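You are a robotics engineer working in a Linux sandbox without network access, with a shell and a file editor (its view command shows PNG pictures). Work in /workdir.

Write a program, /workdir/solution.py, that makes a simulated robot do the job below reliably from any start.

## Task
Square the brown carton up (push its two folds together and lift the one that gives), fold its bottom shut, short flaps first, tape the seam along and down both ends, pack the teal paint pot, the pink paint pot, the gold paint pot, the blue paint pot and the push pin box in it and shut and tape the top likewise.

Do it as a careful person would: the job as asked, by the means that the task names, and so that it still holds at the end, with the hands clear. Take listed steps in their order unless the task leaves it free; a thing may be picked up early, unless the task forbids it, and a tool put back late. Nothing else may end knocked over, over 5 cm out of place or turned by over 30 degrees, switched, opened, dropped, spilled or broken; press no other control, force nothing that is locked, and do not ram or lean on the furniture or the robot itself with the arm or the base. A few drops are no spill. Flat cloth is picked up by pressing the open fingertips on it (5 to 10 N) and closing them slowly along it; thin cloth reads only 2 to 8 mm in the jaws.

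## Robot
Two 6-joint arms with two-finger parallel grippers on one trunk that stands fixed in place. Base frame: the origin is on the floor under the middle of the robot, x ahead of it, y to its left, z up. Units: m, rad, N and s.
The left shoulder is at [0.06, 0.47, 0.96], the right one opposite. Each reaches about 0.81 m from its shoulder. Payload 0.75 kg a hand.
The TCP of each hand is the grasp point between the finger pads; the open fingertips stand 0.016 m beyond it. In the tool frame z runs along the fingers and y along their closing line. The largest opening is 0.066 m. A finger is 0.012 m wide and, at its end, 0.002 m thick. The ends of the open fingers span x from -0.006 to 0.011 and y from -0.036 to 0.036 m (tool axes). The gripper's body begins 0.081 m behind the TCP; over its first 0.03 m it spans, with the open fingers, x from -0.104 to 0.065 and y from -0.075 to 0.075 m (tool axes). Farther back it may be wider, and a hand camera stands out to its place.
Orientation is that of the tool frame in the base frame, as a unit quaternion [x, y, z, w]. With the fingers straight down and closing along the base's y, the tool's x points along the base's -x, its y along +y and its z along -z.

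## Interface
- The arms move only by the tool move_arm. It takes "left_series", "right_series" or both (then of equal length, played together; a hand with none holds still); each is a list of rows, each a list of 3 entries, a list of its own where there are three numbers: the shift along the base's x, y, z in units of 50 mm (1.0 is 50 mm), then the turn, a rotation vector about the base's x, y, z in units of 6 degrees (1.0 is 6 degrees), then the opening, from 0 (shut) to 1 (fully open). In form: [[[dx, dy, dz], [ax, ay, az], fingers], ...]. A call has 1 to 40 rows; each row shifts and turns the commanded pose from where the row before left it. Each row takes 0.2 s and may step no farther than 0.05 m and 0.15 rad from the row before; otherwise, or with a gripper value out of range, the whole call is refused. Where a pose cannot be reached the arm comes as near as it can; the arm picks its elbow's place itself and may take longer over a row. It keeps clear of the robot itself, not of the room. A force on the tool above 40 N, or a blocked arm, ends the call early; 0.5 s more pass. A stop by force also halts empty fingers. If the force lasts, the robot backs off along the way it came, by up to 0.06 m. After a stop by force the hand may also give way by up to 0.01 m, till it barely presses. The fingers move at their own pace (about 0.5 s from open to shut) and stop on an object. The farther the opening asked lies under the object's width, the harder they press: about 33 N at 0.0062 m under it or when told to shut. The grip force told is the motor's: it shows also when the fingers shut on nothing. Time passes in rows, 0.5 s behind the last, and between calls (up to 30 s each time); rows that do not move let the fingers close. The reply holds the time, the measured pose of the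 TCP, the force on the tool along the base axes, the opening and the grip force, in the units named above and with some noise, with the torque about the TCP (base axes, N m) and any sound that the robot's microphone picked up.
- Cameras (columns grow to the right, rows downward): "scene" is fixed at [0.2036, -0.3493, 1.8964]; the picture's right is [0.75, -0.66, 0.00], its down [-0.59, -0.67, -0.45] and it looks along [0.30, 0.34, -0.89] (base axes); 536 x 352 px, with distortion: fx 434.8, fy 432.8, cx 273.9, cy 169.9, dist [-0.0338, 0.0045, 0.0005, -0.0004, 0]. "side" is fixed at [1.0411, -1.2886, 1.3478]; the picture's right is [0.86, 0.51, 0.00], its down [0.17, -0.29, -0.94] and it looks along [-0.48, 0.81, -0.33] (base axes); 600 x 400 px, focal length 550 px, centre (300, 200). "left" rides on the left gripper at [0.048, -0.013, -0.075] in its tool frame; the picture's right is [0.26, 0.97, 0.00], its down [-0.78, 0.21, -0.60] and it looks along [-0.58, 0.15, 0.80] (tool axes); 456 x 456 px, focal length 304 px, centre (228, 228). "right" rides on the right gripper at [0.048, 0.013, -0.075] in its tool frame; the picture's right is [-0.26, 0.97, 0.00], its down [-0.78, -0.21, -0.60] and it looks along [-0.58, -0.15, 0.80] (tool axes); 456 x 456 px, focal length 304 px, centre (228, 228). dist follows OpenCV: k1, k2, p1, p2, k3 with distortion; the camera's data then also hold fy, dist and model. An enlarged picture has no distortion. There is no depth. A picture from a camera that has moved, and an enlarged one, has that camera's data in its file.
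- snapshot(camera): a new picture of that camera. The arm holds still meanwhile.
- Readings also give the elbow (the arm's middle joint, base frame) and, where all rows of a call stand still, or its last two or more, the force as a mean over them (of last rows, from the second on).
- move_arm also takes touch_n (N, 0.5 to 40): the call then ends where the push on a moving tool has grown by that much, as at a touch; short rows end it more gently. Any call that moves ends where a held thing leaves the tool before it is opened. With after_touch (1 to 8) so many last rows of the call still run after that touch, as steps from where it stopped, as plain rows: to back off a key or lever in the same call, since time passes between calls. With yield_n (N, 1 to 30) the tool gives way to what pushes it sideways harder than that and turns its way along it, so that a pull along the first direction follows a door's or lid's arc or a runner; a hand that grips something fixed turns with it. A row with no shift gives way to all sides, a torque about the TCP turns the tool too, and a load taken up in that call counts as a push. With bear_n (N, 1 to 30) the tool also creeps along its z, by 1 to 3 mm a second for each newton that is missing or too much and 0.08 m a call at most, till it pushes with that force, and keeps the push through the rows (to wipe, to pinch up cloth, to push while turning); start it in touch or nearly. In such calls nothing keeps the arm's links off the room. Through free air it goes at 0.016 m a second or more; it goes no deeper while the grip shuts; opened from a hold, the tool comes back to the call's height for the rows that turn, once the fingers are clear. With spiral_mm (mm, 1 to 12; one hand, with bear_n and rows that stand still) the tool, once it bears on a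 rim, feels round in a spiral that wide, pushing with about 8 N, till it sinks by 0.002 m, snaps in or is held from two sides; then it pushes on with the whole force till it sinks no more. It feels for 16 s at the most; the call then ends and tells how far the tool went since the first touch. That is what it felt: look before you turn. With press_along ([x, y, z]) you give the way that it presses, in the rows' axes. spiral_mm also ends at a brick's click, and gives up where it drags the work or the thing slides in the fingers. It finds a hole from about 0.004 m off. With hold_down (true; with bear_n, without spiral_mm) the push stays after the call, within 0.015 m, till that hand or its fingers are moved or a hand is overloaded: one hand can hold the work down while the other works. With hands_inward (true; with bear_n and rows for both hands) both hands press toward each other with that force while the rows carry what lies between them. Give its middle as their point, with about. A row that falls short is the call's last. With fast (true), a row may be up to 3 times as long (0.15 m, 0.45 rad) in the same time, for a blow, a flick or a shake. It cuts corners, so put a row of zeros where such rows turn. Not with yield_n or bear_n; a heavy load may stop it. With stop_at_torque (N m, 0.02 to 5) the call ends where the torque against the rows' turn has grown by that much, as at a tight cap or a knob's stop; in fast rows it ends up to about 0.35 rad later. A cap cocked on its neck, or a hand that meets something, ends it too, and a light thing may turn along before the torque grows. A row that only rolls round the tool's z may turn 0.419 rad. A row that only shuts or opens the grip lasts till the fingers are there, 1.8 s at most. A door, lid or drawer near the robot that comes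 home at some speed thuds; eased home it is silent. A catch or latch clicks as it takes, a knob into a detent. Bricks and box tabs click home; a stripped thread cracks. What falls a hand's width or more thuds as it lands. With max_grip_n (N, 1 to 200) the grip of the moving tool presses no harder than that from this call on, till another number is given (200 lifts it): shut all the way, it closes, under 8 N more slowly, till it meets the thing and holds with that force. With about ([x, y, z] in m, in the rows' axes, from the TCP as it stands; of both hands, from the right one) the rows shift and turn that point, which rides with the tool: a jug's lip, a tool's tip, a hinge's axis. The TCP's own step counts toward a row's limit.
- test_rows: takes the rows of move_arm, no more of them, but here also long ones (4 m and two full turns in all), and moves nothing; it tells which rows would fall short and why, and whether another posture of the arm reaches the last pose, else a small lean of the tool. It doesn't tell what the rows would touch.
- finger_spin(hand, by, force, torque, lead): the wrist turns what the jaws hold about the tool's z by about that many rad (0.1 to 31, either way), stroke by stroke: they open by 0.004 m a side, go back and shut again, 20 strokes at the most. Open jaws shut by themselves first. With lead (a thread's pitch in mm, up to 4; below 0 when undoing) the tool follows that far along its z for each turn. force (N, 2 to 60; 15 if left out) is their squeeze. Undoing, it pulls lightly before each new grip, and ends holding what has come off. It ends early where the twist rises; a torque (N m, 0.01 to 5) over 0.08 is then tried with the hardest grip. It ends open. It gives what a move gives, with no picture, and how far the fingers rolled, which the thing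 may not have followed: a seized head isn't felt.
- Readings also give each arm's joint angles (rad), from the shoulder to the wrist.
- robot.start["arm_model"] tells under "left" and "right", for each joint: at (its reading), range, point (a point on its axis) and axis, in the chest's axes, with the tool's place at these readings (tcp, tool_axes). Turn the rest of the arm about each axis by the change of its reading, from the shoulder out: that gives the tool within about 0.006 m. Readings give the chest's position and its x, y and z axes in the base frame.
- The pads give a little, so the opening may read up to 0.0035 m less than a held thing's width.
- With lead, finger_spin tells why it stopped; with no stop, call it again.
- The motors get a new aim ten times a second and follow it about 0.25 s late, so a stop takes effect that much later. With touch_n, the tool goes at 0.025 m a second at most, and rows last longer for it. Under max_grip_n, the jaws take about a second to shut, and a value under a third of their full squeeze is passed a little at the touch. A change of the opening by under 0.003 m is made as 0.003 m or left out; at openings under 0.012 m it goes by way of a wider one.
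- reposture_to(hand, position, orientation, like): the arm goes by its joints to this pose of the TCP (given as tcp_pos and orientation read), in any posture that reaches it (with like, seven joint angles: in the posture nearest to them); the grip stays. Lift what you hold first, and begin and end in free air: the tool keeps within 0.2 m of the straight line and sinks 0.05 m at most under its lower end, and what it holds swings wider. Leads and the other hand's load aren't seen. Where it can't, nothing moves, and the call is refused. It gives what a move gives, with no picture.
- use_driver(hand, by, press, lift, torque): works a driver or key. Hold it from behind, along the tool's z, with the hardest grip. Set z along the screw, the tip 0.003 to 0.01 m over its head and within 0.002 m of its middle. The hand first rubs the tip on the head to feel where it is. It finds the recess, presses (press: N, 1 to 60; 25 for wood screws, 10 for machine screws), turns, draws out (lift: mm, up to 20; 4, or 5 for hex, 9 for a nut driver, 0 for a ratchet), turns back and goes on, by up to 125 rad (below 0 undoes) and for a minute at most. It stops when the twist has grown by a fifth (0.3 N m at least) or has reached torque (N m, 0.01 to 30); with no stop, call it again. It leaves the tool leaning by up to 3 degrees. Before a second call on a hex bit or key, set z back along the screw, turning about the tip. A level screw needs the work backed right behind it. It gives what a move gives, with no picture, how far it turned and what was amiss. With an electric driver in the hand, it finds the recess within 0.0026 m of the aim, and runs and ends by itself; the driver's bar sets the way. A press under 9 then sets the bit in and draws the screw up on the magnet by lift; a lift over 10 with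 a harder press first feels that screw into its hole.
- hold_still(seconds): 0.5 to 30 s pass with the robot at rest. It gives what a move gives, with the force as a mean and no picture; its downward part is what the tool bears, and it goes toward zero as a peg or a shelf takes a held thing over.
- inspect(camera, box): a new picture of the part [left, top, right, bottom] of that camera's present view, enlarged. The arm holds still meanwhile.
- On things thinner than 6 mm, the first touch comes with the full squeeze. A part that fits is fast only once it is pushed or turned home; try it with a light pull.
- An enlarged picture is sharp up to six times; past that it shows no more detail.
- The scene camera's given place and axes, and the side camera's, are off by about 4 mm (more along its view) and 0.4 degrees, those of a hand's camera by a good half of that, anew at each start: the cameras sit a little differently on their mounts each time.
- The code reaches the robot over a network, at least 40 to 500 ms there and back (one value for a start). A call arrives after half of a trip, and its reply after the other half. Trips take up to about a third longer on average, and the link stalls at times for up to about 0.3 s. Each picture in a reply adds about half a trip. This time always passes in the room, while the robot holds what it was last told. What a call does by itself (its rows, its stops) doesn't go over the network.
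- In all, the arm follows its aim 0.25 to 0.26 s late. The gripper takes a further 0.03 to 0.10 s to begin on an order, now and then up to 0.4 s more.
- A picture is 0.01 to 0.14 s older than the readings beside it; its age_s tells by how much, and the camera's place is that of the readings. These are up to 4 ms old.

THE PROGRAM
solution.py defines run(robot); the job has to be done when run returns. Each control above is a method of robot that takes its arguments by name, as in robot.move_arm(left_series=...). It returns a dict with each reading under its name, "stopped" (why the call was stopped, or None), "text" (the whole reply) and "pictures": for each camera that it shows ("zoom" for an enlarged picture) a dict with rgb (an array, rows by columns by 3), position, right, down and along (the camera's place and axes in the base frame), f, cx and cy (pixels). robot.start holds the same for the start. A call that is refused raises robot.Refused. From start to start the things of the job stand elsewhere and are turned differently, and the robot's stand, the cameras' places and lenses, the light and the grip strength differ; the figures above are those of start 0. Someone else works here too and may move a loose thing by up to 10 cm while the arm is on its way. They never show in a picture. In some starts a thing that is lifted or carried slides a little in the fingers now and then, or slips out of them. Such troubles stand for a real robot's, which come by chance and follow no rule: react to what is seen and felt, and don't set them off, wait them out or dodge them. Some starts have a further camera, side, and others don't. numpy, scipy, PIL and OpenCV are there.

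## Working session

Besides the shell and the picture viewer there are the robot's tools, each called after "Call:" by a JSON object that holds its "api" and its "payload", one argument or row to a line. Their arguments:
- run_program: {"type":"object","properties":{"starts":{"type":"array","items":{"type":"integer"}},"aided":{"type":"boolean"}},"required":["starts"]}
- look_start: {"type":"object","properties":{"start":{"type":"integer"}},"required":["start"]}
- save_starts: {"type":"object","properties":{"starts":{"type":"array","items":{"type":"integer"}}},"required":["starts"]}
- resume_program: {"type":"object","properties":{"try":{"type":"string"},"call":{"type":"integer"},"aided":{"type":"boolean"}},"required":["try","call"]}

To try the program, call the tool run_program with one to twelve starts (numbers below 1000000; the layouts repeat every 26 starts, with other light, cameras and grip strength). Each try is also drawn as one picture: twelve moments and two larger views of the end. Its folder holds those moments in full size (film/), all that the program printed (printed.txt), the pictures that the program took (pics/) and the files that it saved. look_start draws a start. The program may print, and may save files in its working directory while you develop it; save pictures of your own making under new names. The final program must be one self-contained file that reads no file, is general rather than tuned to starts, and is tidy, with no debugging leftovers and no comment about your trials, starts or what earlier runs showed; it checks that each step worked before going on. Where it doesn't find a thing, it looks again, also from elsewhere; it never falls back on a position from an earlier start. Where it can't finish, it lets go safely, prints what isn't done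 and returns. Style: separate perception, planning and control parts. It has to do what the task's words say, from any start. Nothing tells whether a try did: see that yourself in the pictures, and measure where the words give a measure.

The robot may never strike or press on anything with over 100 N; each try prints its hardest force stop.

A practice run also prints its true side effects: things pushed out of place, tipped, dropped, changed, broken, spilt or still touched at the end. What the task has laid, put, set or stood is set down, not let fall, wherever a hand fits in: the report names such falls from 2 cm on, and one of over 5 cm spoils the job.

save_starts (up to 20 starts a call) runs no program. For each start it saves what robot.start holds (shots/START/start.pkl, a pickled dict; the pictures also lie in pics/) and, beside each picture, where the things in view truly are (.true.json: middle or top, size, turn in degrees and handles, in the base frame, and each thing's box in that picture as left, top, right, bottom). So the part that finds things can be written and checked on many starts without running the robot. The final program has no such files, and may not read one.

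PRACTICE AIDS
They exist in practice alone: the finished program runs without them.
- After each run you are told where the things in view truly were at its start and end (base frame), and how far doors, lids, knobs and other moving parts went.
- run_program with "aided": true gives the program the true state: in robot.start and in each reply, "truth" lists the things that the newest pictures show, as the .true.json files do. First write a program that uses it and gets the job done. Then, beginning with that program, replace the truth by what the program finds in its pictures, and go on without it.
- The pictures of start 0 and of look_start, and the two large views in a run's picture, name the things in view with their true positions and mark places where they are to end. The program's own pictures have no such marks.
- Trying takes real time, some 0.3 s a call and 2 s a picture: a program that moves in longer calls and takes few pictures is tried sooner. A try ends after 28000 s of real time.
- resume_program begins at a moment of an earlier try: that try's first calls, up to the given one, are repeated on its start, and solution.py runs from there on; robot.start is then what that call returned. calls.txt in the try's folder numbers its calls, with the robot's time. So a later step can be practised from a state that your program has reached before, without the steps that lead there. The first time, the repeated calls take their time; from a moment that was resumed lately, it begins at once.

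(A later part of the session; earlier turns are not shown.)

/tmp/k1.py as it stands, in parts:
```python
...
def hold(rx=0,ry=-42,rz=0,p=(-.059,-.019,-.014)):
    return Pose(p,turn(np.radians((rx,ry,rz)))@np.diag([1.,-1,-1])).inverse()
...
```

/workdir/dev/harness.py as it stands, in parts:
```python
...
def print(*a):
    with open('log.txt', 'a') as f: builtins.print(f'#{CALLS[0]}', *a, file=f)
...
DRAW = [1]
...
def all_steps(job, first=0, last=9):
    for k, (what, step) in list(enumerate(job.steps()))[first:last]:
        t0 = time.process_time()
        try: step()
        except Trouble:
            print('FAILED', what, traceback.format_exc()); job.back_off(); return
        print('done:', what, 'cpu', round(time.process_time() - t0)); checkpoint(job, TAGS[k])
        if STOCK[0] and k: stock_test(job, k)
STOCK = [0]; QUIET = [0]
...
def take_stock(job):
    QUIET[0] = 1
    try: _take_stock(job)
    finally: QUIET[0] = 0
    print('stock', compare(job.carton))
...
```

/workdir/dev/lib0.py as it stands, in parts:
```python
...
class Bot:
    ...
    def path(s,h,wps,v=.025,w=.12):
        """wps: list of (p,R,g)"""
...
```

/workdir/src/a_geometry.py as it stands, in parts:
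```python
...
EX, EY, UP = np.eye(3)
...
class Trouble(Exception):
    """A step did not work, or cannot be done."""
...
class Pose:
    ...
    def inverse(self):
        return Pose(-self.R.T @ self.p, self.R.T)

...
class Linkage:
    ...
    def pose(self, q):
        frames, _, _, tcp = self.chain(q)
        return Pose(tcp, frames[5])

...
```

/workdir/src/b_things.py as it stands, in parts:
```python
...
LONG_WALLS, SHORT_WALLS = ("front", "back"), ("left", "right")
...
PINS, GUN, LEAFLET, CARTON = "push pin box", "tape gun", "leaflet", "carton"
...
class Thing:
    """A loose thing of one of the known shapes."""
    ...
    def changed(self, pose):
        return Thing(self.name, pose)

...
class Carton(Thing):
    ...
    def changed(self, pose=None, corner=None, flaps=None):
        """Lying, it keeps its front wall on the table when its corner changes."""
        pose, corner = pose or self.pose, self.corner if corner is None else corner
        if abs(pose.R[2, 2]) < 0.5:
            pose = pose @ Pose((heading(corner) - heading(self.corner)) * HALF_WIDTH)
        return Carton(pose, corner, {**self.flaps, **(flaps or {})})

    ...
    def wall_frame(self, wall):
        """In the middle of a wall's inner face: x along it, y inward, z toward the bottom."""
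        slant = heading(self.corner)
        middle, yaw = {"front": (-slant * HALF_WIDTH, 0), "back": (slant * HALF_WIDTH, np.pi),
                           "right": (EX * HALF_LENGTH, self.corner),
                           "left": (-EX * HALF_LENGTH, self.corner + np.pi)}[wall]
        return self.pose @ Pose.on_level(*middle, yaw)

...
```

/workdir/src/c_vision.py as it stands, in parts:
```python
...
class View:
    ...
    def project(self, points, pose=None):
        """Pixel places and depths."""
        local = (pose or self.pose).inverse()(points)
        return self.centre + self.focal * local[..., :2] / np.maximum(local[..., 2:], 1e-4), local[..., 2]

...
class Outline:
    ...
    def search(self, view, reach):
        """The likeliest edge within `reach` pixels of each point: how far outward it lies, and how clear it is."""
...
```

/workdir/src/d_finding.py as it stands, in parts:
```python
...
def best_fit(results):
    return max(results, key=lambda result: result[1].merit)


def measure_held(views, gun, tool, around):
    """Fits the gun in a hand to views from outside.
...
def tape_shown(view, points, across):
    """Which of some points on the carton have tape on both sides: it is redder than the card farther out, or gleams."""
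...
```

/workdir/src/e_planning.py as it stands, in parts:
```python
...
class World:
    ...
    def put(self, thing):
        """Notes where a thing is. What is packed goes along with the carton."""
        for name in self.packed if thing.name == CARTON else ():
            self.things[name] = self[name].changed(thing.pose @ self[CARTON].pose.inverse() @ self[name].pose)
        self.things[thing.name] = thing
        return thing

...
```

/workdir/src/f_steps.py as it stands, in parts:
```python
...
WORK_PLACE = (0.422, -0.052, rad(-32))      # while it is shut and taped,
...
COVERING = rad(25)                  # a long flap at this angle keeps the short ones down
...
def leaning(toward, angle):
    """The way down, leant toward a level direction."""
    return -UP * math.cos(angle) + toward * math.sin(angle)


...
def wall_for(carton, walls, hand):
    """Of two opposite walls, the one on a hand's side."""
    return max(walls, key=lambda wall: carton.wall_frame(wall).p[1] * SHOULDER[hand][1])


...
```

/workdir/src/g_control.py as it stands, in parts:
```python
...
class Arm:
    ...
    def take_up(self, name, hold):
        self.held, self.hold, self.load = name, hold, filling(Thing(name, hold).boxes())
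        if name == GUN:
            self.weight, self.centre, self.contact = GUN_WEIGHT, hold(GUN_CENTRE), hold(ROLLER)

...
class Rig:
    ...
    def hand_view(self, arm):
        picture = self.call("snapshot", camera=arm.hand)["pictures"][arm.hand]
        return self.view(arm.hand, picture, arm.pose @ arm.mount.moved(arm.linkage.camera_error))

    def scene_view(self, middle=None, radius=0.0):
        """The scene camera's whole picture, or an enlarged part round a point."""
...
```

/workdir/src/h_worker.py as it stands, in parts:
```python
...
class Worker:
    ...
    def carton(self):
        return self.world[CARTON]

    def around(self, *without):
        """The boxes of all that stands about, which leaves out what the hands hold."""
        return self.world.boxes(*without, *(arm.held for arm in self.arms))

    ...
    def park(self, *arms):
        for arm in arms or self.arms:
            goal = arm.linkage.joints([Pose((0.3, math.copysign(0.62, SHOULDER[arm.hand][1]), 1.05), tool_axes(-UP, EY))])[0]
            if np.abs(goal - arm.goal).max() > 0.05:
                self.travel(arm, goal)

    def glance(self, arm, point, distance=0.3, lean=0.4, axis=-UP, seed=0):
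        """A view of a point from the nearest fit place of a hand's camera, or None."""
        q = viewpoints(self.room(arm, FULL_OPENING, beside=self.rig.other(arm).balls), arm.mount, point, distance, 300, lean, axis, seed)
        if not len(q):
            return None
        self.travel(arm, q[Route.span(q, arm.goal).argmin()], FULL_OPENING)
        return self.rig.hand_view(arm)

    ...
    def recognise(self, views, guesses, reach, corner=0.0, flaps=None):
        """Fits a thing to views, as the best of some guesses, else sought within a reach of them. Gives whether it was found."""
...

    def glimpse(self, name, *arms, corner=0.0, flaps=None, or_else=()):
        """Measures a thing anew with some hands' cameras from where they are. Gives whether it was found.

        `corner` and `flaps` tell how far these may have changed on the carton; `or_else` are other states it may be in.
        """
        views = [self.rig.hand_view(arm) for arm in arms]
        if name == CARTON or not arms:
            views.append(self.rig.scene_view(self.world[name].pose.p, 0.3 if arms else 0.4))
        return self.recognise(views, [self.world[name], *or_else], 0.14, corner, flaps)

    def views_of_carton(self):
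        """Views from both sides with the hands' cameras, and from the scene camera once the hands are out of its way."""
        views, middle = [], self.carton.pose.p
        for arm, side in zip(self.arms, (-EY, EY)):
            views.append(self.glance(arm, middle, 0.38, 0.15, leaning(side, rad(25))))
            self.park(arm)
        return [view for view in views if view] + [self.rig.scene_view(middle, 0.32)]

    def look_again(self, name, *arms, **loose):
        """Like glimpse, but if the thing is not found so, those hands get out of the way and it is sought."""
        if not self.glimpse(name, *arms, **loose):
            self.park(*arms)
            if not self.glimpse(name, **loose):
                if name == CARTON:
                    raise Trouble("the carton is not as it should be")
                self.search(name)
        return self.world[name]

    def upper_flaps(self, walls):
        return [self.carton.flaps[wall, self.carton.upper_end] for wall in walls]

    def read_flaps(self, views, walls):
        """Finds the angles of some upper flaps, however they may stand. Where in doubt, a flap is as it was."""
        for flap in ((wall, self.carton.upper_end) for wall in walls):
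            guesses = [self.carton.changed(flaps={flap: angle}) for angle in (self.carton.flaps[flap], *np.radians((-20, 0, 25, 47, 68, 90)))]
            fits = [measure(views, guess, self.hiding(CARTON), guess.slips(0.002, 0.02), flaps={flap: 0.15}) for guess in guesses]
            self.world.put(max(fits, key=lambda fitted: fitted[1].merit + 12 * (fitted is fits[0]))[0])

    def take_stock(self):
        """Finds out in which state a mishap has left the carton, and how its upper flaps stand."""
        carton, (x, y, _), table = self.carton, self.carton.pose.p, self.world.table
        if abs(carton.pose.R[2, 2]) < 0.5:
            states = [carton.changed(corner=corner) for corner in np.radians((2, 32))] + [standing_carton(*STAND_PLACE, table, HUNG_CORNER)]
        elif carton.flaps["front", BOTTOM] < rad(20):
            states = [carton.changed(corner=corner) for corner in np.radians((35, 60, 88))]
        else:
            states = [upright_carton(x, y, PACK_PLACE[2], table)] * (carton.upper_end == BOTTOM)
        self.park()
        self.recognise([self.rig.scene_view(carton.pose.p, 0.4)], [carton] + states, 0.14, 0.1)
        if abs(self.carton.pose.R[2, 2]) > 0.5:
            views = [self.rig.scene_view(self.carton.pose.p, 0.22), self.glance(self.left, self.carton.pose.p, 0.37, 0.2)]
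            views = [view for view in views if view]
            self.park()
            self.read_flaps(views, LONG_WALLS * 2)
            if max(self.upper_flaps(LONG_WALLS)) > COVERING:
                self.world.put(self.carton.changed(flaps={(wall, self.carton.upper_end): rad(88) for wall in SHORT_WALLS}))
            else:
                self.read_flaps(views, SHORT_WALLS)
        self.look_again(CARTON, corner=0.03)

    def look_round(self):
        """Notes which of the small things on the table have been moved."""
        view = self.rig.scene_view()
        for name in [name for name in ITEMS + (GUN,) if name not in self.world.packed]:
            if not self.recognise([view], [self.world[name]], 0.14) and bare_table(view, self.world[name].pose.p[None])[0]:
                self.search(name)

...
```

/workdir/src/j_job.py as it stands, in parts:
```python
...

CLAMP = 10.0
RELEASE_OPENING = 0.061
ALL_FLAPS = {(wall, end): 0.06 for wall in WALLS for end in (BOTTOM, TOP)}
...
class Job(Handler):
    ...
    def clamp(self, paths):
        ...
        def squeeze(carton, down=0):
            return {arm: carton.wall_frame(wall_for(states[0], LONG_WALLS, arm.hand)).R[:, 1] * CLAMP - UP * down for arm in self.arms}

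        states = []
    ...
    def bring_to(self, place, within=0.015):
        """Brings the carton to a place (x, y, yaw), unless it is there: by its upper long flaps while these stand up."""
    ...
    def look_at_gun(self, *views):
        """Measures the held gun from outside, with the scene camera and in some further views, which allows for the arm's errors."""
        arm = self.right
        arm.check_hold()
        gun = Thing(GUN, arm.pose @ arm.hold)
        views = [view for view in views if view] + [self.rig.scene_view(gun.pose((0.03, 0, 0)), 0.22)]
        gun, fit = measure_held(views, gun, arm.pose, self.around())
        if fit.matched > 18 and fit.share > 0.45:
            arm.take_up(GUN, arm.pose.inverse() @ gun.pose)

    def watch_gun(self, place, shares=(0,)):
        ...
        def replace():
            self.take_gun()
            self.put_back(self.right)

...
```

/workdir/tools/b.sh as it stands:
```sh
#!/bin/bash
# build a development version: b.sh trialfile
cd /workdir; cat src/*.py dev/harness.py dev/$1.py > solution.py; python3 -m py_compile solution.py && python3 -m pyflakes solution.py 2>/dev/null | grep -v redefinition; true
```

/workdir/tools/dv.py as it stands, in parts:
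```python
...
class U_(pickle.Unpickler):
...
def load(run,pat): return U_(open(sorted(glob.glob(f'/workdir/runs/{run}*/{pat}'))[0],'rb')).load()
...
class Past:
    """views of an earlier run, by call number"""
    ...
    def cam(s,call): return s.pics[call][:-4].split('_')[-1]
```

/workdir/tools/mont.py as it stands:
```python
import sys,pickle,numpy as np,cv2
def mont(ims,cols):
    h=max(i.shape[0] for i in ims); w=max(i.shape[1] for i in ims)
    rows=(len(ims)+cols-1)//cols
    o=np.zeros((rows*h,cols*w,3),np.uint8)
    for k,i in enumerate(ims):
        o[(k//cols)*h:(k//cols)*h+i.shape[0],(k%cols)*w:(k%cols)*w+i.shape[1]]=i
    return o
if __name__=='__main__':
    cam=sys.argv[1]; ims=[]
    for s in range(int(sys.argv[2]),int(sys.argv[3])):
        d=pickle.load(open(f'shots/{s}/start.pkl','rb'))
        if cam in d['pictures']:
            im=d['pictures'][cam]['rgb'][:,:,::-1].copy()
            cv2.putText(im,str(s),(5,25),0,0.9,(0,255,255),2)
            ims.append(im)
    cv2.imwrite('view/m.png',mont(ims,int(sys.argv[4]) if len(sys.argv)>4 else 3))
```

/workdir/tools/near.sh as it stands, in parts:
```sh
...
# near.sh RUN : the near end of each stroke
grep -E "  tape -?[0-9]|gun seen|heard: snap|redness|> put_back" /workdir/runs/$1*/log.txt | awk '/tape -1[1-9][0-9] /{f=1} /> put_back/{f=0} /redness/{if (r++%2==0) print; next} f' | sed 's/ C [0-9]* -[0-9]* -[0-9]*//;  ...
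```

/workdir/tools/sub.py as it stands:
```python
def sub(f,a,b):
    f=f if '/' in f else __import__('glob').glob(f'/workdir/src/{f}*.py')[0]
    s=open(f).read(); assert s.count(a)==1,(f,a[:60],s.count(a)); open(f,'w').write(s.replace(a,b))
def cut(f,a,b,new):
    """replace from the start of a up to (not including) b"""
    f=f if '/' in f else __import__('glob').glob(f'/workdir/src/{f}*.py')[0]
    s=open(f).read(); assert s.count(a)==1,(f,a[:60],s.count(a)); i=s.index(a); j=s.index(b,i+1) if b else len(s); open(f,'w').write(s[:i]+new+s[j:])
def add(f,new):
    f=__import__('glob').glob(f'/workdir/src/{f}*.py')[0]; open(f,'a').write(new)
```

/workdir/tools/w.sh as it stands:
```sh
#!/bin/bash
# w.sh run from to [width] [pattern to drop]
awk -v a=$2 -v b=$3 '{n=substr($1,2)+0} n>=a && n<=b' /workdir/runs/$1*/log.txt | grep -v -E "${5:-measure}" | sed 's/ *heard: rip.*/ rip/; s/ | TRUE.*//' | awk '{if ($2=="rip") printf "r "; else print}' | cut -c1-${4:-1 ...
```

```bash
cd /workdir; grep -E "redness" runs/152_start106/log.txt | head -5; python3 - <<'E'
import sys; sys.path.insert(0,'tools')
from dv import *
ims=[]
for f in sorted(glob.glob('runs/152_start106/ts_4*.pkl')):
    v,pts,ac=U_(open(f,'rb')).load(); ok=tape_shown(v,pts,ac)
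    im=np.clip(v.rgb[...,::-1]*300,0,255).astype('uint8').copy()
    for p,o in zip(v.project(pts)[0],ok): cv2.circle(im,tuple(int(x) for x in p),2,(0,255,0) if o else (0,0,255),-1)
    ims.append(cv2.resize(im,None,fx=400/im.shape[0],fy=400/im.shape[0]))
cv2.imwrite('view/m.png',np.hstack(ims))
E
```

```text
#416    redness 0.0 0.0 -0.0 0.3 0.5 0.6 0.6 0.6 0.7 0.8 1.5 1.5 1.5 1.5 1.5 1.6
#418    redness 0.3 0.3 0.3 0.2 1.1 1.1 0.9 0.9 1.2 1.5 2.0 1.9 1.9 1.9 2.0 2.0
#420    redness 0.4 0.3 0.2 0.3 0.8 0.9 0.9 1.3 1.6 1.5 1.9 1.9 1.9 1.9 1.9 1.9
#422    redness 0.3 0.3 0.3 0.7 0.8 0.9 0.9 1.3 1.5 1.4 1.9 1.9 1.9 1.9 1.9 1.9
#580    redness 1.9 1.9 1.9 1.9 1.9 1.9 1.8 1.9 1.9 1.9 1.6 1.6 1.6 1.6 1.6 1.6
```

View /workdir/view/m.png

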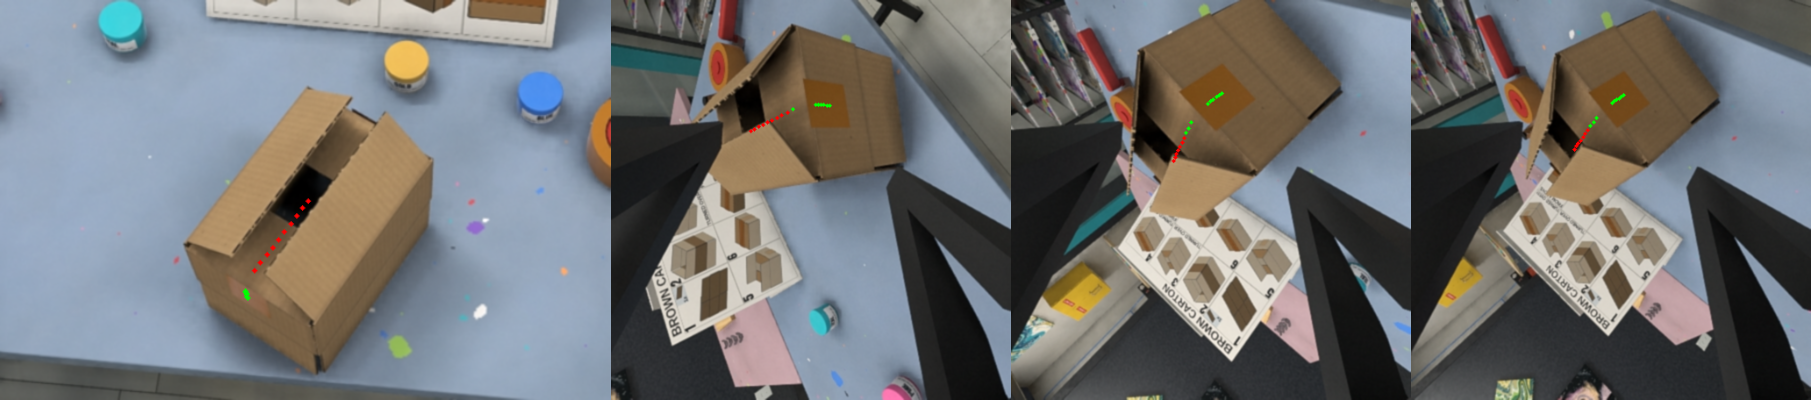

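```bash
cd /workdir; tools/w.sh 152_start106 300 387 150 | sed 's/ grip.*//; s/     */ /; s/ C [0-9]* -[0-9]* -[0-9]*//' | grep -v drive | head -50
```

```text
#304 tape 129 -1 -68 19 | T 132 4 -68 psi -1 sw -0.2/-0.3
#306 tape 130 -1 -68 19 | T 134 2 -68 psi -1 sw -0.0/-0.2
#308 tape 98 5 -60 19 | T 123 5 -65 psi -5 sw -0.8/-0.2
r #310 tape 119 1 -43 19 | T 122 4 -47 psi -5 sw 0.2/-0.0
r #312 tape 118 0 -31 19 | T 123 6 -35 psi -6 sw 1.4/-0.2
#314 tape 121 -0 -17 19 | T 121 10 -21 psi -4 sw 2.0/-0.0
r #316 tape 120 -1 -7 19 | T 122 13 -12 psi -5 sw 2.8/-0.2
#318 tape 130 1 2 19 | T 130 22 -2 psi -4 sw 4.7/0.3
#320 tape 132 0 -3 19 | T 134 20 -9 psi -5 sw 4.9/0.0
#322 tape 125 -1 7 19 | T 127 21 3 psi -4 sw 4.7/-0.6
#324 tape 112 0 16 19 | T 115 21 10 psi -5 sw 5.2/-0.2
#326 tape 103 1 18 19 | T 107 25 13 psi -6 sw 5.9/-0.0
#328 tape 94 0 19 19 | T 97 25 13 psi -6 sw 5.8/-0.1
#330 tape 85 0 18 19 | T 90 24 13 psi -6 sw 5.9/-0.2
#332 tape 89 6 17 19 | T 90 24 13 psi -6 sw 6.0/1.2
#334 tape 70 -2 12 19 | T 72 19 12 psi -7 sw 5.1/-0.2
#336 tape 52 -0 11 19 | T 54 19 12 psi -7 sw 5.1/0.1
#343 gun seen None | hold -59.2 -16.5 -21.0 rot 4.4 -38.3 -3.8 EST -62.6 -31.3 -22.6 rot 8.0 -37.3 0.2 fit 84 125
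#350 tape 51 2 30 19 | T 53 8 32 psi -7 sw 3.1/1.4
#352 tape 50 2 24 19 | T 54 11 27 psi -8 sw 2.8/1.0
#354 tape 51 3 9 19 | T 52 8 12 psi -7 sw 0.8/0.2
#356 tape 34 -0 11 19 | T 36 4 11 psi -8 sw 1.2/0.1
#358 tape 20 -1 12 19 | T 21 4 11 psi -8 sw 1.3/0.0
#360 heard: snap 
#360 tape 4 -1 12 19 | T 6 5 12 psi -9 sw 1.1/-0.0
#362 tape -12 1 13 19 | T -9 8 11 psi -10 sw 1.7/0.5
#364 tape -28 0 12 19 | T -24 7 11 psi -10 sw 1.6/0.4
#366 tape -46 0 12 19 | T -42 5 12 psi -11 sw 1.2/0.3
#368 tape -61 -1 12 19 | T -59 4 12 psi -11 sw 1.1/0.1
#370 tape -77 -1 13 19 | T -73 4 11 psi -12 sw 1.0/0.2
#372 tape -90 2 12 19 | T -87 5 11 psi -13 sw 1.1/0.4
#374 tape -96 2 12 19 | T -92 6 11 psi -13 sw 1.1/0.4
#376 tape -92 -0 16 19 | T -89 5 15 psi -13 sw 1.1/-0.1
#378 tape -90 -0 17 19 | T -88 5 17 psi -13 sw 0.8/-0.1
#380 tape -100 -0 21 19 | T -95 6 21 psi -27 sw 1.5/0.4
#382 tape -102 0 21 19 | T -103 6 19 psi -40 sw 1.9/0.5
#384 tape -106 0 19 19 | T -105 4 15 psi -54 sw 1.1/0.3
#386 tape -107 -0 21 19 | T -101 5 22 psi -71 sw 1.4/0.2
#387 gun seen None | hold -60.0 -16.2 -24.2 rot 6.0 -38.8 1.2 EST -57.7 -29.6 -23.2 rot 8.0 -36.5 6.2 fit 55
```

```bash
cd /workdir; cat > tools/lat2.py <<'E'
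import sys,glob,re
import numpy as np
for d in sorted(sum((glob.glob(f'/workdir/runs/{r}*') for r in sys.argv[1:]),[])):
    S=[]
    for l in open(d+'/log.txt'):
        if '> tape_stroke' in l: S.append(dict(p=[],res='',seen=[]))
        if not S: continue
        m=re.match(r'#(\d+)\s+tape (\S+) (\S+) (\S+) (\S+) \| T (\S+) (\S+) (\S+) psi (\S+) C \S+ \S+ (\S+) sw (\S+)/(\S+)',l)
        if m:
            v=[float(x) for x in m.groups()]; s=-1 if v[9]>90 else 1; S[-1]['p'].append((v[0],v[1],v[2],v[3],v[5]*s,v[6]*s,v[7],v[8],v[10],v[11],v[4]))
        if 'gun seen' in l: S[-1]['seen'].append(int(l[1:].split()[0]))
        if 'tape_holds' in l: S[-1]['res']+=l.split()[3][0]
    for s in S:
        p=np.array(s['p'])
        if len(p)<8: continue
        cut=s['seen'][1] if len(s['seen'])>1 else 1e9
        a=p[p[:,0]<cut]; b=p[(p[:,0]>cut)&(p[:,3]<15)&(p[:,3]>5)&(p[:,7]>-25)]
        wall=a[(a[:,3]<-4)&(a[:,1]<126)][1:]; top=a[(a[:,3]>5)&(a[:,1]<90)]
        f=lambda r:' '.join('%d'%x for x in r[:,5])
        print(d[-12:].replace('start',''),int(p[0,0]),s['res'],'| start %d wall'%p[1,5],f(wall),'| top',f(top[-3:]),'sw %.0f/%.0f'%(top[-1,8],top[-1,9]) if len(top) else '','| 2nd',f(b[::3]),'| w',int(a[:,10].max()))
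E
python3 tools/lat2.py 149_ 152_
```

```text
/149_78 318 TT | start 3 wall 4 4 1 | top 5 -1 -2 sw -1/-0 | 2nd 5 4 4 3 | w 20
/149_78 850 TT | start 2 wall 1 3 2 7 | top 10 6 7 sw 1/0 | 2nd 5 9 7 8 | w 20
/149_79 315 F | start 4 wall 0 3 3 | top 6 4 3 sw -0/-0 | 2nd 0 3 4 -1 | w 20
/149_79 483 TT | start -2 wall -1 -1 -2 | top 6 -1 5 sw -0/-0 | 2nd 2 6 7 6 | w 20
/149_80 341 TT | start 3 wall 1 -2 1 1 | top -16 -19 -25 sw -7/0 | 2nd 0 1 -3 -3 | w 23
/149_80 908  | start 2 wall -6 -4 -4 -5 | top 10 7 3 sw 1/0 | 2nd 2 0 -1 -1 | w 23
/149_80 1075  | start -1 wall -2 -3 -2 -4 | top 12 7 5 sw -0/-0 | 2nd 5 -1 -1 -2 | w 23
/149_80 1228 TT | start -5 wall -6 -9 -7 -6 | top -6 -17 -21 sw -6/0 | 2nd -5 -5 -12 | w 25
/149_81 347 TT | start 2 wall 0 1 3 | top 8 4 8 sw 1/-0 | 2nd 10 2 2 2 | w 20
/149_81 889 F | start 5 wall 0 0 2 1 | top 6 3 6 sw 1/-0 | 2nd 6 1 0 1 | w 20
/149_81 1054 TT | start 0 wall 1 2 6 5 | top 8 7 8 sw 1/0 | 2nd 7 0 0 0 | w 20
/149_82 322 TT | start -1 wall -4 1 | top 2 -3 3 sw 1/-0 | 2nd -2 2 4 4 | w 21
/149_82 849 TT | start 1 wall -4 0 -1 | top 3 -1 3 sw 1/-0 | 2nd -6 -4 1 -1 | w 20
/149_83 320 TT | start 4 wall -1 -4 0 -1 | top 4 5 5 sw 2/0 | 2nd 2 0 0 -1 | w 21
/149_83 851 TT | start 0 wall -1 1 -1 0 | top 7 3 2 sw 1/0 | 2nd 3 4 4 5 | w 21
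/149_84 339 F | start 5 wall 5 4 8 7 | top 14 7 6 sw 1/-0 | 2nd 15 15 14 13 | w 21
/149_84 557 F | start 3 wall -4 -3 -2 2 | top 9 3 8 sw 2/-0 | 2nd 0 3 1 2 | w 22
/149_84 761 F | start -3 wall -4 -4 -4 -1 | top 7 5 4 sw 1/-0 | 2nd 4 3 0 1 | w 22
/149_85 367 TT | start 1 wall -1 -4 -1 -3 | top 4 0 -1 sw 1/0 | 2nd -2 0 0 | w 20
/149_85 933 TT | start 0 wall 0 -5 -5 -7 -7 | top -1 -3 -4 sw 0/-0 | 2nd -4 0 0 | w 20
/149_87 366 TT | start 4 wall -1 2 2 | top 10 9 8 sw 1/-0 | 2nd 5 5 3 3 | w 20
/149_87 951  | start 3 wall 3 -2 -2 -4 1 0 | top 8 3 6 sw 1/-0 | 2nd 3 1 1 3 | w 20
/149_87 1104 TT | start 1 wall 7 7 11 12 | top 24 25 24 sw 6/-0 | 2nd 26 26 29 30 | w 19
/149_89 363 TT | start 2 wall -4 1 2 | top 6 1 2 sw -0/0 | 2nd 2 0 1 1 | w 19
/149_89 902 TT | start 1 wall 3 3 2 4 | top 1 3 4 sw 1/-0 | 2nd 3 1 1 0 | w 20
/149_91 353 TT | start -2 wall -4 -8 -4 -4 | top 2 1 0 sw 0/0 | 2nd -2 0 0 0 | w 20
/149_91 903 TT | start -3 wall -3 0 -2 -2 | top -2 0 -1 sw 1/0 | 2nd 1 1 1 0 | w 20
/149_92 327  | start 1 wall -3 -1 1 | top 2 0 5 sw -0/0 | 2nd 1 2 2 1 | w 20
/149_92 476  | start 7 wall -4 -6 -8 | top -10 -8 -8 sw -3/-0 | 2nd -9 -10 -5 -7 | w 20
152_105 316 TT | start 3 wall 2 0 1 6 | top 2 4 5 sw 1/-0 | 2nd 0 4 6 7 | w 20
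152_106 304 F | start 2 wall 4 6 10 13 | top 24 19 19 sw 5/0 | 2nd 8 5 5 5 | w 19
152_106 471 TT | start -1 wall -5 -1 -4 | top 0 -2 -3 sw 0/-0 | 2nd -1 2 4 4 | w 20
152_106 1009 TT | start -4 wall -7 -7 -2 -4 | top -8 -3 -3 sw 0/0 | 2nd -3 2 1 1 | w 20
152_107 348 TT | start 4 wall -1 3 2 | top 5 2 4 sw 0/0 | 2nd 10 4 4 1 | w 20
152_107 884 TT | start 4 wall 0 -2 4 4 | top 7 5 2 sw 0/-0 | 2nd 7 1 2 1 | w 20
152_108 320 TT | start 4 wall 1 1 2 | top 2 -1 6 sw 1/-1 | 2nd 2 7 7 9 | w 20
152_108 857 TT | start 0 wall 1 -1 0 0 | top -1 3 4 sw 1/-1 | 2nd -2 3 3 2 | w 20
152_109 324 TT | start -4 wall 0 3 -2 | top -11 -12 -15 sw -4/0 | 2nd -7 -11 -7 -10 | w 19
152_109 908 TT | start 4 wall -1 -2 2 3 | top 9 3 -2 sw -1/-0 | 2nd -3 -3 2 | w 20
152_110 336 TT | start 7 wall 1 1 | top 4 0 -1 sw 0/-0 | 2nd 5 2 2 1 | w 20
152_110 861 TT | start 1 wall -1 1 1 0 | top 7 0 -1 sw 0/0 | 2nd 3 -1 -1 0 | w 20
152_111 346 TT | start -1 wall -2 -4 -4 | top -2 -1 -1 sw 0/-0 | 2nd -3 -3 -3 2 | w 20
152_111 891 TT | start -5 wall -9 -4 -4 -4 | top -11 -10 -5 sw 0/0 | 2nd -7 -7 -3 -5 | w 20
152_112 336 TT | start 0 wall -3 3 4 | top 2 2 4 sw 2/0 | 2nd 1 8 9 4 | w 20
152_112 852 TT | start 6 wall -2 4 3 3 | top 7 6 5 sw 2/0 | 2nd 0 4 5 | w 20
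152_113 351 TT | start 3 wall 3 1 2 1 | top 12 8 6 sw 2/0 | 2nd 9 7 6 7 | w 20
152_113 946 TT | start 0 wall 0 1 -3 -1 -3 -1 | top 18 11 16 sw 2/-0 | 2nd 3 1 1 5 | w 20
152_114 359 TT | start 0 wall 1 0 2 3 | top 6 7 3 sw 0/-0 | 2nd 4 3 2 3 | w 21
152_114 931 TT | start 4 wall 0 5 2 4 | top 7 9 9 sw 1/0 | 2nd 3 3 2 0 | w 21
152_115 347 TT | start -2 wall -3 0 -2 | top -11 -19 -21 sw -6/0 | 2nd 4 5 5 8 | w 22
152_115 896 F | start -5 wall -10 -9 -5 -3 | top 17 7 6 sw 1/-0 | 2nd 16 13 | w 26
```

```bash
cd /workdir; python3 - <<'E'
import sys; sys.path.insert(0,'tools')
from dv import *
P=Past('152_start115','top'); print([(c,P.cam(c)) for c in P.pics if 1000<c<1090])
ims=[cv2.imread(P.pics[c]) for c in P.pics if c in (1008,1043,1047,1048,1077,1078)]
ims=[cv2.resize(im,None,fx=330/im.shape[0],fy=330/im.shape[0]) for im in ims]
cv2.imwrite('view/m.png',mont(ims,3))
E
grep -n "def clamping_ways" -A16 src/f_steps.py; grep -n "def slid_to" -A10 src/f_steps.py; tools/w.sh 152_start115 1004 1020 170 XX | cut -c1-170
```

```text
[(1002, 'zoom'), (1008, 'zoom'), (1011, 'zoom'), (1018, 'right'), (1021, 'zoom'), (1022, 'zoom'), (1024, 'left'), (1026, 'left'), (1028, 'left'), (1036, 'zoom'), (1037, 'zoom'), (1040, 'left'), (1043, 'zoom'), (1044, 'zoom'), (1047, 'left'), (1048, 'right'), (1049, 'zoom'), (1067, 'zoom'), (1068, 'zoom'), (1071, 'left'), (1074, 'zoom'), (1077, 'left'), (1078, 'right'), (1079, 'zoom')]
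214:def clamping_ways(cartons, wall):
215-    """Ways for the open fingertips to bear on a long wall through a row of states. Leant much, they would not lift it."""
216-    lifted = cartons[0].upper_end != cartons[-1].upper_end
217-    for sliding, landing, aside in itertools.product(np.radians((12, 24, 36)), np.radians((12, 16)[:1 + lifted]), (0, 0.012, -0.012, 0.024, -0.024)):
218-        poses = []
219-        for carton in cartons:
220-            frame = carton.wall_frame(wall)
221-            lean = frame.R[2, 2] * (sliding if not (lifted and poses) else landing if frame.R[2, 2] < 0 else rad(8))
222-            tip = frame((aside, -BOARD - 0.006 * abs(math.sin(lean)), -0.01))
223-            poses.append(fingertips(tip, frame.R @ turn_about(0, -lean) @ tool_axes(EY, EX)))
224-        yield (sliding + 2 * landing) / 3 + 12 * abs(aside), [backed(poses[0], 0.035), backed(poses[0], 0.008)] + poses + [backed(poses[-1], 0.035)]
225-
226-
227-POT_CORNER = 0.074                  # how far from the carton's middle the pots are to stand, along its length
228-
229-
230-def entries(pose):
124:def slid_to(carton, place):
125-    """The carton's states as it is slid to a place (x, y, yaw)."""
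126-    shift, angle = level(vec(*place) - carton.pose.p), wrap(2 * (place[2] - carton.pose.yaw)) / 2
127-    return [carton.slid(*(shift * share)[:2], angle * share) for share in np.linspace(0, 1, int(abs(angle) / 0.2) + 2)]
128-
129-
130-def carried(carton, place, bends):
131-    """The carton's states as it is lifted, bent to some corner angles, carried to a place (x, y, yaw) and set down."""
132-    states = [carton] + [carton.changed(corner=corner) for corner in bends]
133-    states += slid_to(states[-1], place)[1:]
134-    return [carton] + [state.changed(state.pose.shifted(UP * 0.012)) for state in states] + states[-1:]
#1004     heard: snap 
#1004      tape -138 -1 -47 17 | T 166 53 -89 psi -48 C 423 -56 151 sw -25.6/-9.5 grip -35/37
#1007 > put_back right
#1008 gun seen None | hold -64.4 -19.3 -31.6 rot -3.4 -35.4 5.2 EST -33.9 -23.6 -30.9 rot -7.4 -28.7 -5.3 fit 38 80
#1011 gun seen None | hold -59.7 -17.4 -23.3 rot -8.4 -37.5 6.3 EST -33.9 -23.6 -30.9 rot -7.4 -28.7 -5.3 fit 15 72
#1018    measure share 0.04 of 110 EST tape gun 483.5 -427.6 771.5 yaw 7.6 TRUE ([0.509, -0.452, 0.769], -9.0, 0, True)
#1018    measure share 0.92 of 71 EST tape gun 515.9 -445.4 771.5 yaw -8.7 TRUE ([0.509, -0.452, 0.769], -9.0, 0, True)
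```

View /workdir/view/m.png

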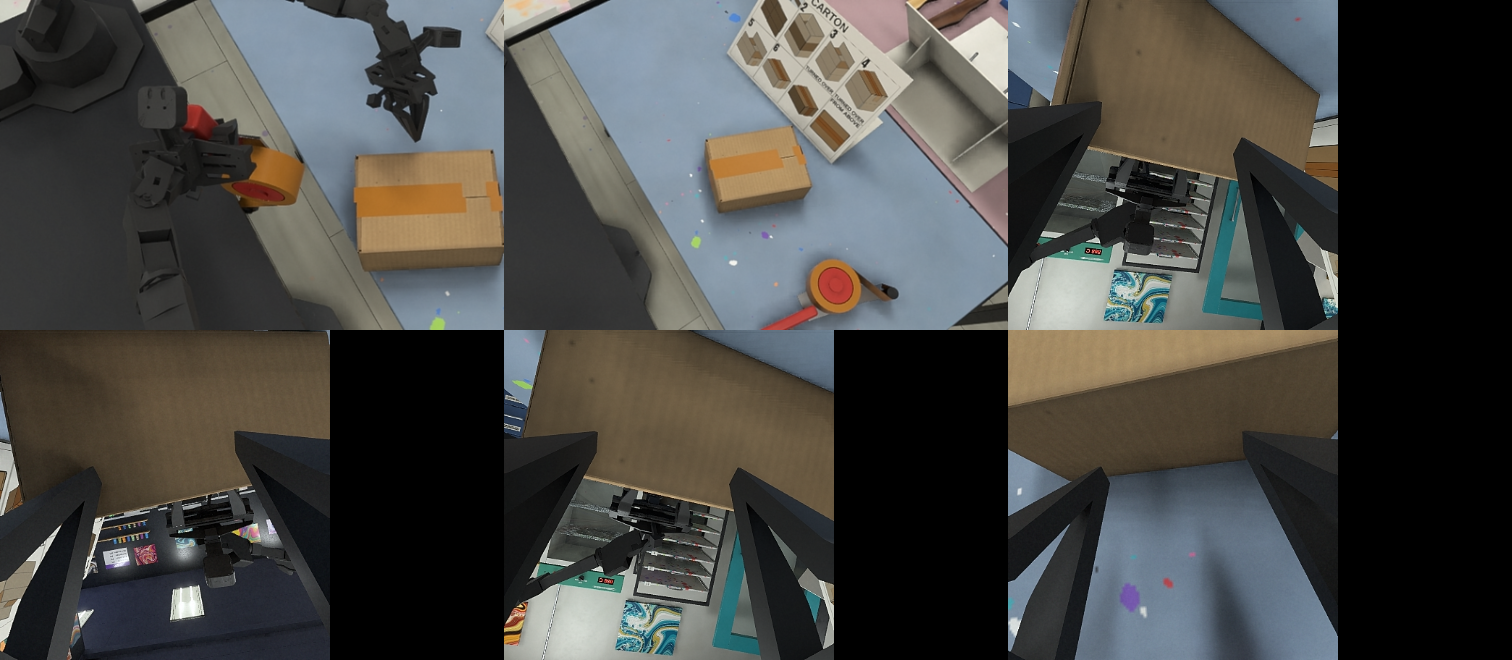

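```bash
cd /workdir; PYTHONPATH=tools python3 - <<'E'
from sub import *
sub('j','''        gun = Thing(GUN, arm.pose @ arm.hold)
        views = [view for view in views if view] + [self.rig.scene_view(gun.pose((0.03, 0, 0)), 0.22)]
        gun, fit = measure_held(views, gun, arm.pose, self.around())
        if fit.matched > 18 and fit.share > 0.45:
            arm.take_up(GUN, arm.pose.inverse() @ gun.pose)
''','''        views = [view for view in views if view] + [self.rig.scene_view(arm.pose(arm.hold((0.03, 0, 0))), 0.22)]
        gun, fit = best_fit(measure_held(views, Thing(GUN, arm.pose @ hold), arm.pose, self.around()) for hold in (arm.hold, self.gun_at_ease))
        if fit.matched > 18 and fit.share > 0.45:
            arm.take_up(GUN, arm.pose.inverse() @ gun.pose)
''')
sub('j','''CLAMP = 10.0
''','')
sub('j','''            return {arm: carton.wall_frame(wall_for(states[0], LONG_WALLS, arm.hand)).R[:, 1] * CLAMP - UP * down for arm in self.arms}
''','''            force = 17 if self.world.packed else 10
            return {arm: carton.wall_frame(wall_for(states[0], LONG_WALLS, arm.hand)).R[:, 1] * force - UP * down for arm in self.arms}
''')
cut('h','    def glimpse(self','    def upper_flaps','''    def views_of_carton(self):
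        """Views from both sides with the hands' cameras, and from the scene camera once the hands are out of its way."""
        views, middle = [], self.carton.pose.p
        for arm, side in zip(self.arms, (-EY, EY)):
            views.append(self.glance(arm, middle, 0.38, 0.15, leaning(side, rad(25))))
            self.park(arm)
        return [view for view in views if view] + [self.rig.scene_view(middle, 0.32)]

    def glimpse(self, name, *arms, views=None, corner=0.0, flaps=None, or_else=()):
        """Measures a thing anew with some hands' cameras from where they are, or in given views. Gives whether it was found.

        `corner` and `flaps` tell how far these may have changed on the carton; `or_else` are other states it may be in.
        """
        if views is None:
            views = [self.rig.hand_view(arm) for arm in arms]
            if name == CARTON or not arms:
                views.append(self.rig.scene_view(self.world[name].pose.p, 0.3 if arms else 0.4))
        return self.recognise(views, [self.world[name], *or_else], 0.14, corner, flaps)

    def look_again(self, name, *arms, **loose):
        """Like glimpse, but if the thing is not found so, those hands get out of the way and it is sought."""
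        if not self.glimpse(name, *arms, **loose):
            self.park(*arms)
            if not self.glimpse(name, **loose):
                if name != CARTON:
                    self.search(name)
                elif not self.glimpse(name, views=self.views_of_carton(), **loose):
                    raise Trouble("the carton is not as it should be")
        return self.world[name]

''')
cut('h','''        self.recognise([self.rig.scene_view(carton.pose.p, 0.4)], [carton] + states''','    def look_round','''        self.glimpse(CARTON, corner=0.1, or_else=states)
        views = self.views_of_carton()
        self.glimpse(CARTON, views=views, corner=0.1, or_else=states)
        if abs(self.carton.pose.R[2, 2]) > 0.5:
            self.read_flaps(views, LONG_WALLS * 2)
            if max(self.upper_flaps(LONG_WALLS)) > COVERING:
                self.world.put(self.carton.changed(flaps={(wall, self.carton.upper_end): rad(88) for wall in SHORT_WALLS}))
            else:
                self.read_flaps(views, SHORT_WALLS)
        if not self.glimpse(CARTON, views=views, corner=0.03):
            self.look_again(CARTON, corner=0.03)

''')
E
cat > dev/t.py <<'E'
RESUME=[('152_start116','surveyed'),('152_start105','over'),('152_start115','top')]
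def trial(job):
    DRAW[0]=0; QUIET[0]=0
    if job.carton.corner<.3: STOCK[0]=1; all_steps(job,1,3)
    elif not job.world.packed: all_steps(job,5,6)
    else:
        all_steps(job,7,8)
        if job.taped=={1,-1}:
            job.bring_to((.52,-.13,rad(-20))); job.take_stock(); job.bring_to(WORK_PLACE)
E
tools/b.sh t; ls runs/152_start1{16,05,15} | grep cp_
```

```text
cp_bottom_278.pkl
cp_btaped_433.pkl
cp_over_463.pkl
cp_square_133.pkl
cp_surveyed_33.pkl
cp_bottom_306.pkl
cp_btaped_469.pkl
cp_over_499.pkl
cp_packed_726.pkl
cp_square_152.pkl
cp_surveyed_31.pkl
cp_top_859.pkl
cp_surveyed_37.pkl
```

Call:
{"api": "resume_program", "payload": {
  "try": "152_start116",
  "call": 37,
  "aided": true
}}

```text
start 116: the program ran to its end; ended at 707 s after 285 calls; force stops 0; side effects: none; picture: runs/153_start116/film.png
truly, at the start (base frame, m): brown carton middle [0.426, 0.006, 0.742], turned -86.0 degrees; teal paint pot middle [0.507, 0.253, 0.76], turned -64.0 degrees; brown carton inside top [0.384, 0.003, 0.818], turned -86.0 degrees; pink paint pot middle [0.592, 0.363, 0.76], turned -87.0 degrees; gold paint pot middle [0.694, -0.236, 0.76], turned -105.0 degrees; blue paint pot middle [0.654, -0.324, 0.76], turned -105.0 degrees; push pin box middle [0.383, 0.262, 0.757], turned -58.0 degrees; brown carton back bottom flap middle [0.351, -0.15, 0.751], turned to 0.0 degrees (shut 90.0, open 0.0); brown carton back wall middle [0.437, -0.143, 0.751], turned to 178.0 degrees (shut 90.0, open 0.0); brown carton front bottom flap middle [0.34, 0.0, 0.742], turned to 0.0 degrees (shut 90.0, open 0.0); brown carton left bottom flap middle [0.341, 0.03, 0.748], turned to 0.0 degrees (shut 90.0, open 0.0); brown carton left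 wall middle [0.424, 0.037, 0.748], turned to 2.0 degrees (shut 90.0, open 0.0); brown carton back top flap middle [0.523, -0.136, 0.751], turned to 0.0 degrees (shut 90.0, open 0.0); brown carton left top flap middle [0.506, 0.043, 0.748], turned to 0.0 degrees (shut 90.0, open 0.0); brown carton front top flap middle [0.512, 0.013, 0.742], turned to 0.0 degrees (shut 90.0, open 0.0); red tape gun middle [0.438, -0.404, 0.769], turned 6.0 degrees
truly, at the end (base frame, m): brown carton middle [0.401, -0.119, 0.864], turned -26.0 degrees; teal paint pot middle [0.482, 0.399, 0.76], turned -64.0 degrees; brown carton inside top [0.435, -0.05, 0.906], turned -26.0 degrees; pink paint pot middle [0.592, 0.363, 0.76], turned -87.0 degrees; gold paint pot middle [0.694, -0.236, 0.76], turned -105.0 degrees; blue paint pot middle [0.654, -0.324, 0.76], turned -105.0 degrees; push pin box middle [0.336, 0.352, 0.757], turned -58.0 degrees; red tape gun middle [0.438, -0.404, 0.769], turned 6.0 degrees
truly, parts that move: brown carton back bottom flap turns from 90 (shut) to 0 (open) degrees: 0 at the start, -9 to 90.3 on the way, 48.3 at the end; brown carton back wall turns from 90 (shut) to 0 (open) degrees: 178 at the start, 45 to 178 on the way, 90.6 at the end; brown carton front bottom flap turns from 90 (shut) to 0 (open) degrees: 0 at the start, -3.8 to 90.3 on the way, 52.9 at the end; brown carton left bottom flap turns from 90 (shut) to 0 (open) degrees: 0 at the start, -1.5 to 136.5 on the way, 87.5 at the end; brown carton left wall turns from 90 (shut) to 0 (open) degrees: 2 at the start, 2 to 135 on the way, 89.4 at the end; brown carton back top flap turns from 90 (shut) to 0 (open) degrees: 0 at the start, -1.2 to 1.9 on the way, 1.1 at the end; brown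 carton left top flap turns from 90 (shut) to 0 (open) degrees: 0 at the start, -1.3 to 0 on the way, -1.1 at the end; brown carton front top flap turns from 90 (shut) to 0 (open) degrees: 0 at the start, -0.1 to 3.3 on the way, 1.5 at the end
```

```bash
cd /workdir; grep -E "trouble|done:|stock|STOCK|Error" runs/153_start116/log.txt | cut -c1-210; grep -E "^#(131|1[45].|16.) +measure" runs/153_start116/log.txt | cut -c1-130 | head -8
```

```text
#149 done: squaring the carton up cpu 8
#151 STOCK TEST EST corner 87.3 bT=2 bB=-6 lT=-2 front 341.6 -56.4 865.3 yaw -55.6 | TRUE  front ([0.339, -0.061, 0.864], -56.0, 90)
#151 > take_stock  | TRUE 
#168 stock FAILS the carton is not as it should be
#168 stock cpu 15
#312 done: folding the bottom shut cpu 13
#314 STOCK TEST EST corner 88.7 bB=49 fB=52 lT=-2 lB=88 rT=3 rB=86 front 401.2 -110.6 865.3 yaw -25.8 | TRUE  front ([0.401, -0.119, 0.864], -26.0, 90)
#314 > take_stock  | TRUE 
#322 stock EST corner 89.3 bB=50 fB=62 lT=-2 lB=88 rT=3 rB=88 front 401.3 -112.6 865.3 yaw -25.5 | TRUE  front ([0.401, -0.119, 0.864], -26.0, 90)
#322 stock cpu 9
#131    measure share 0.94 of 331 EST corner 33.5 bB=-7 lB=2 front 367.0 39.9 865.3 yaw -89.7 | TRUE bB=-7 lT=-1 lW=34 rW=34 front
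#149    measure share 0.87 of 478 EST corner 87.3 bT=2 bB=-6 lT=-2 front 341.6 -56.4 865.3 yaw -55.6 | TRUE bB=-7 lB=-1 lT=-1 lW=8
#169    measure share 0.85 of 34 EST teal paint pot 478.1 402.7 741.3 yaw -0.2 TRUE ([0.482, 0.399, 0.76], -64.0, 0, True)
#169    measure share 0.94 of 34 EST pink paint pot 589.4 368.4 741.3 yaw 0.0 TRUE ([0.592, 0.363, 0.76], -87.0, 0, True)
#169    measure share 1.00 of 34 EST gold paint pot 693.9 -229.4 741.3 yaw 0.0 TRUE ([0.694, -0.236, 0.76], -105.0, 0, True)
#169    measure share 1.00 of 34 EST blue paint pot 656.9 -319.1 741.3 yaw 0.0 TRUE ([0.654, -0.324, 0.76], -105.0, 0, True)
#169    measure share 0.70 of 10 EST push pin box 331.4 354.7 741.3 yaw -57.5 TRUE ([0.336, 0.352, 0.757], -58.0, 0, True)
#169    measure share 0.70 of 10 EST push pin box 332.9 354.4 741.3 yaw -57.6 TRUE ([0.336, 0.352, 0.757], -58.0, 0, True)
```

Call:
{"api": "resume_program", "payload": {
  "try": "152_start105",
  "call": 463,
  "aided": true
}}

```text
start 105: the program ran to its end; ended at 1257 s after 262 calls; force stops 0; side effects: none; picture: runs/154_start105/film.png
truly, at the start (base frame, m): brown carton middle [0.448, 0.084, 0.742], turned -84.0 degrees; teal paint pot middle [0.639, 0.237, 0.76], turned -64.0 degrees; brown carton inside top [0.406, 0.079, 0.818], turned -84.0 degrees; pink paint pot middle [0.718, 0.362, 0.76], turned -105.0 degrees; gold paint pot middle [0.565, -0.28, 0.76], turned -73.0 degrees; blue paint pot middle [0.672, -0.277, 0.76], turned -100.0 degrees; push pin box middle [0.477, 0.373, 0.757], turned -91.0 degrees; brown carton back bottom flap middle [0.378, -0.074, 0.751], turned to 0.0 degrees (shut 90.0, open 0.0); brown carton right bottom flap middle [0.385, -0.104, 0.744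], turned to -0.0 degrees (shut 90.0, open 0.0); brown carton back wall middle [0.464, -0.066, 0.751], turned to 178.0 degrees (shut 90.0, open 0.0); brown carton right wall middle [0.467, -0.096, 0.744], turned to 2.0 degrees (shut 90.0, open 0.0); brown carton front bottom flap middle [0.362, 0.075, 0.742], turned to 0.0 degrees (shut 90.0, open 0.0); brown carton left bottom flap middle [0.363, 0.105, 0.748], turned to 0.0 degrees (shut 90.0, open 0.0); brown carton back top flap middle [0.55, -0.057, 0.751], turned to 0.0 degrees (shut 90.0, open 0.0); brown carton right top flap middle [0.549, -0.087, 0.744], turned to -0.0 degrees (shut 90.0, open 0.0); brown carton left wall middle [0.445, 0.113, 0.748], turned to 2.0 degrees (shut 90.0, open 0.0)
truly, at the end (base frame, m): brown carton middle [0.389, -0.081, 0.79], turned 179.0 degrees; teal paint pot middle [0.31, -0.037, 0.767], turned 123.0 degrees; brown carton inside top [0.391, -0.004, 0.748], turned 179.0 degrees; pink paint pot middle [0.47, -0.036, 0.767], turned -152.0 degrees; gold paint pot middle [0.314, 0.036, 0.767], turned 40.0 degrees; blue paint pot middle [0.469, 0.028, 0.767], turned -72.0 degrees; push pin box middle [0.388, -0.009, 0.764], turned -134.0 degrees; brown carton back top flap middle [0.393, 0.087, 0.873], turned to -21.8 degrees (shut 90.0, open 0.0); brown carton left top flap middle [0.498, -0.007, 0.872], turned to -1.0 degrees (shut 90.0, open 0.0); brown carton front top flap middle [0.389, -0.094, 0.874], turned to -19.9 degrees (shut 90.0, open 0.0); brown carton right top flap middle [0.284, -0.002, 0.872], turned to 0.1 degrees (shut 90.0, open 0.0); brown carton back wall middle [0.393, 0.072, 0.79], turned to 90.4 degrees (shut 90.0, open 0.0); brown carton left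 wall middle [0.498, -0.007, 0.79], turned to 89.6 degrees (shut 90.0, open 0.0); brown carton right wall middle [0.284, -0.001, 0.79], turned to 89.6 degrees (shut 90.0, open 0.0); brown carton back bottom flap middle [0.392, 0.034, 0.742], turned to 90.0 degrees (shut 90.0, open 0.0); brown carton left bottom flap middle [0.46, -0.006, 0.745], turned to 89.7 degrees (shut 90.0, open 0.0)
truly, parts that move: brown carton back bottom flap turns from 90 (shut) to 0 (open) degrees: 0 at the start, -8.7 to 90.3 on the way, 90 at the end; brown carton right bottom flap turns from 90 (shut) to 0 (open) degrees: -0 at the start, -0 to 135.5 on the way, 89.7 at the end; brown carton back wall turns from 90 (shut) to 0 (open) degrees: 178 at the start, 45 to 178 on the way, 90.4 at the end; brown carton right wall turns from 90 (shut) to 0 (open) degrees: 2 at the start, 2 to 135 on the way, 89.6 at the end; brown carton front bottom flap turns from 90 (shut) to 0 (open) degrees: 0 at the start, -4.7 to 90.3 on the way, 90 at the end; brown carton left bottom flap turns from 90 (shut) to 0 (open) degrees: 0 at the start, -0.1 to 138.2 on the way, 89.7 at the end; brown carton back top flap turns from 90 (shut) to 0 (open) degrees: 0 at the start, -46.8 to 2.1 on the way, -21.8 at the end; brown carton right top flap turns from 90 (shut) to 0 (open) degrees: -0 at the start, -0 to 1.3 on the way, 0.1 at the end
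```

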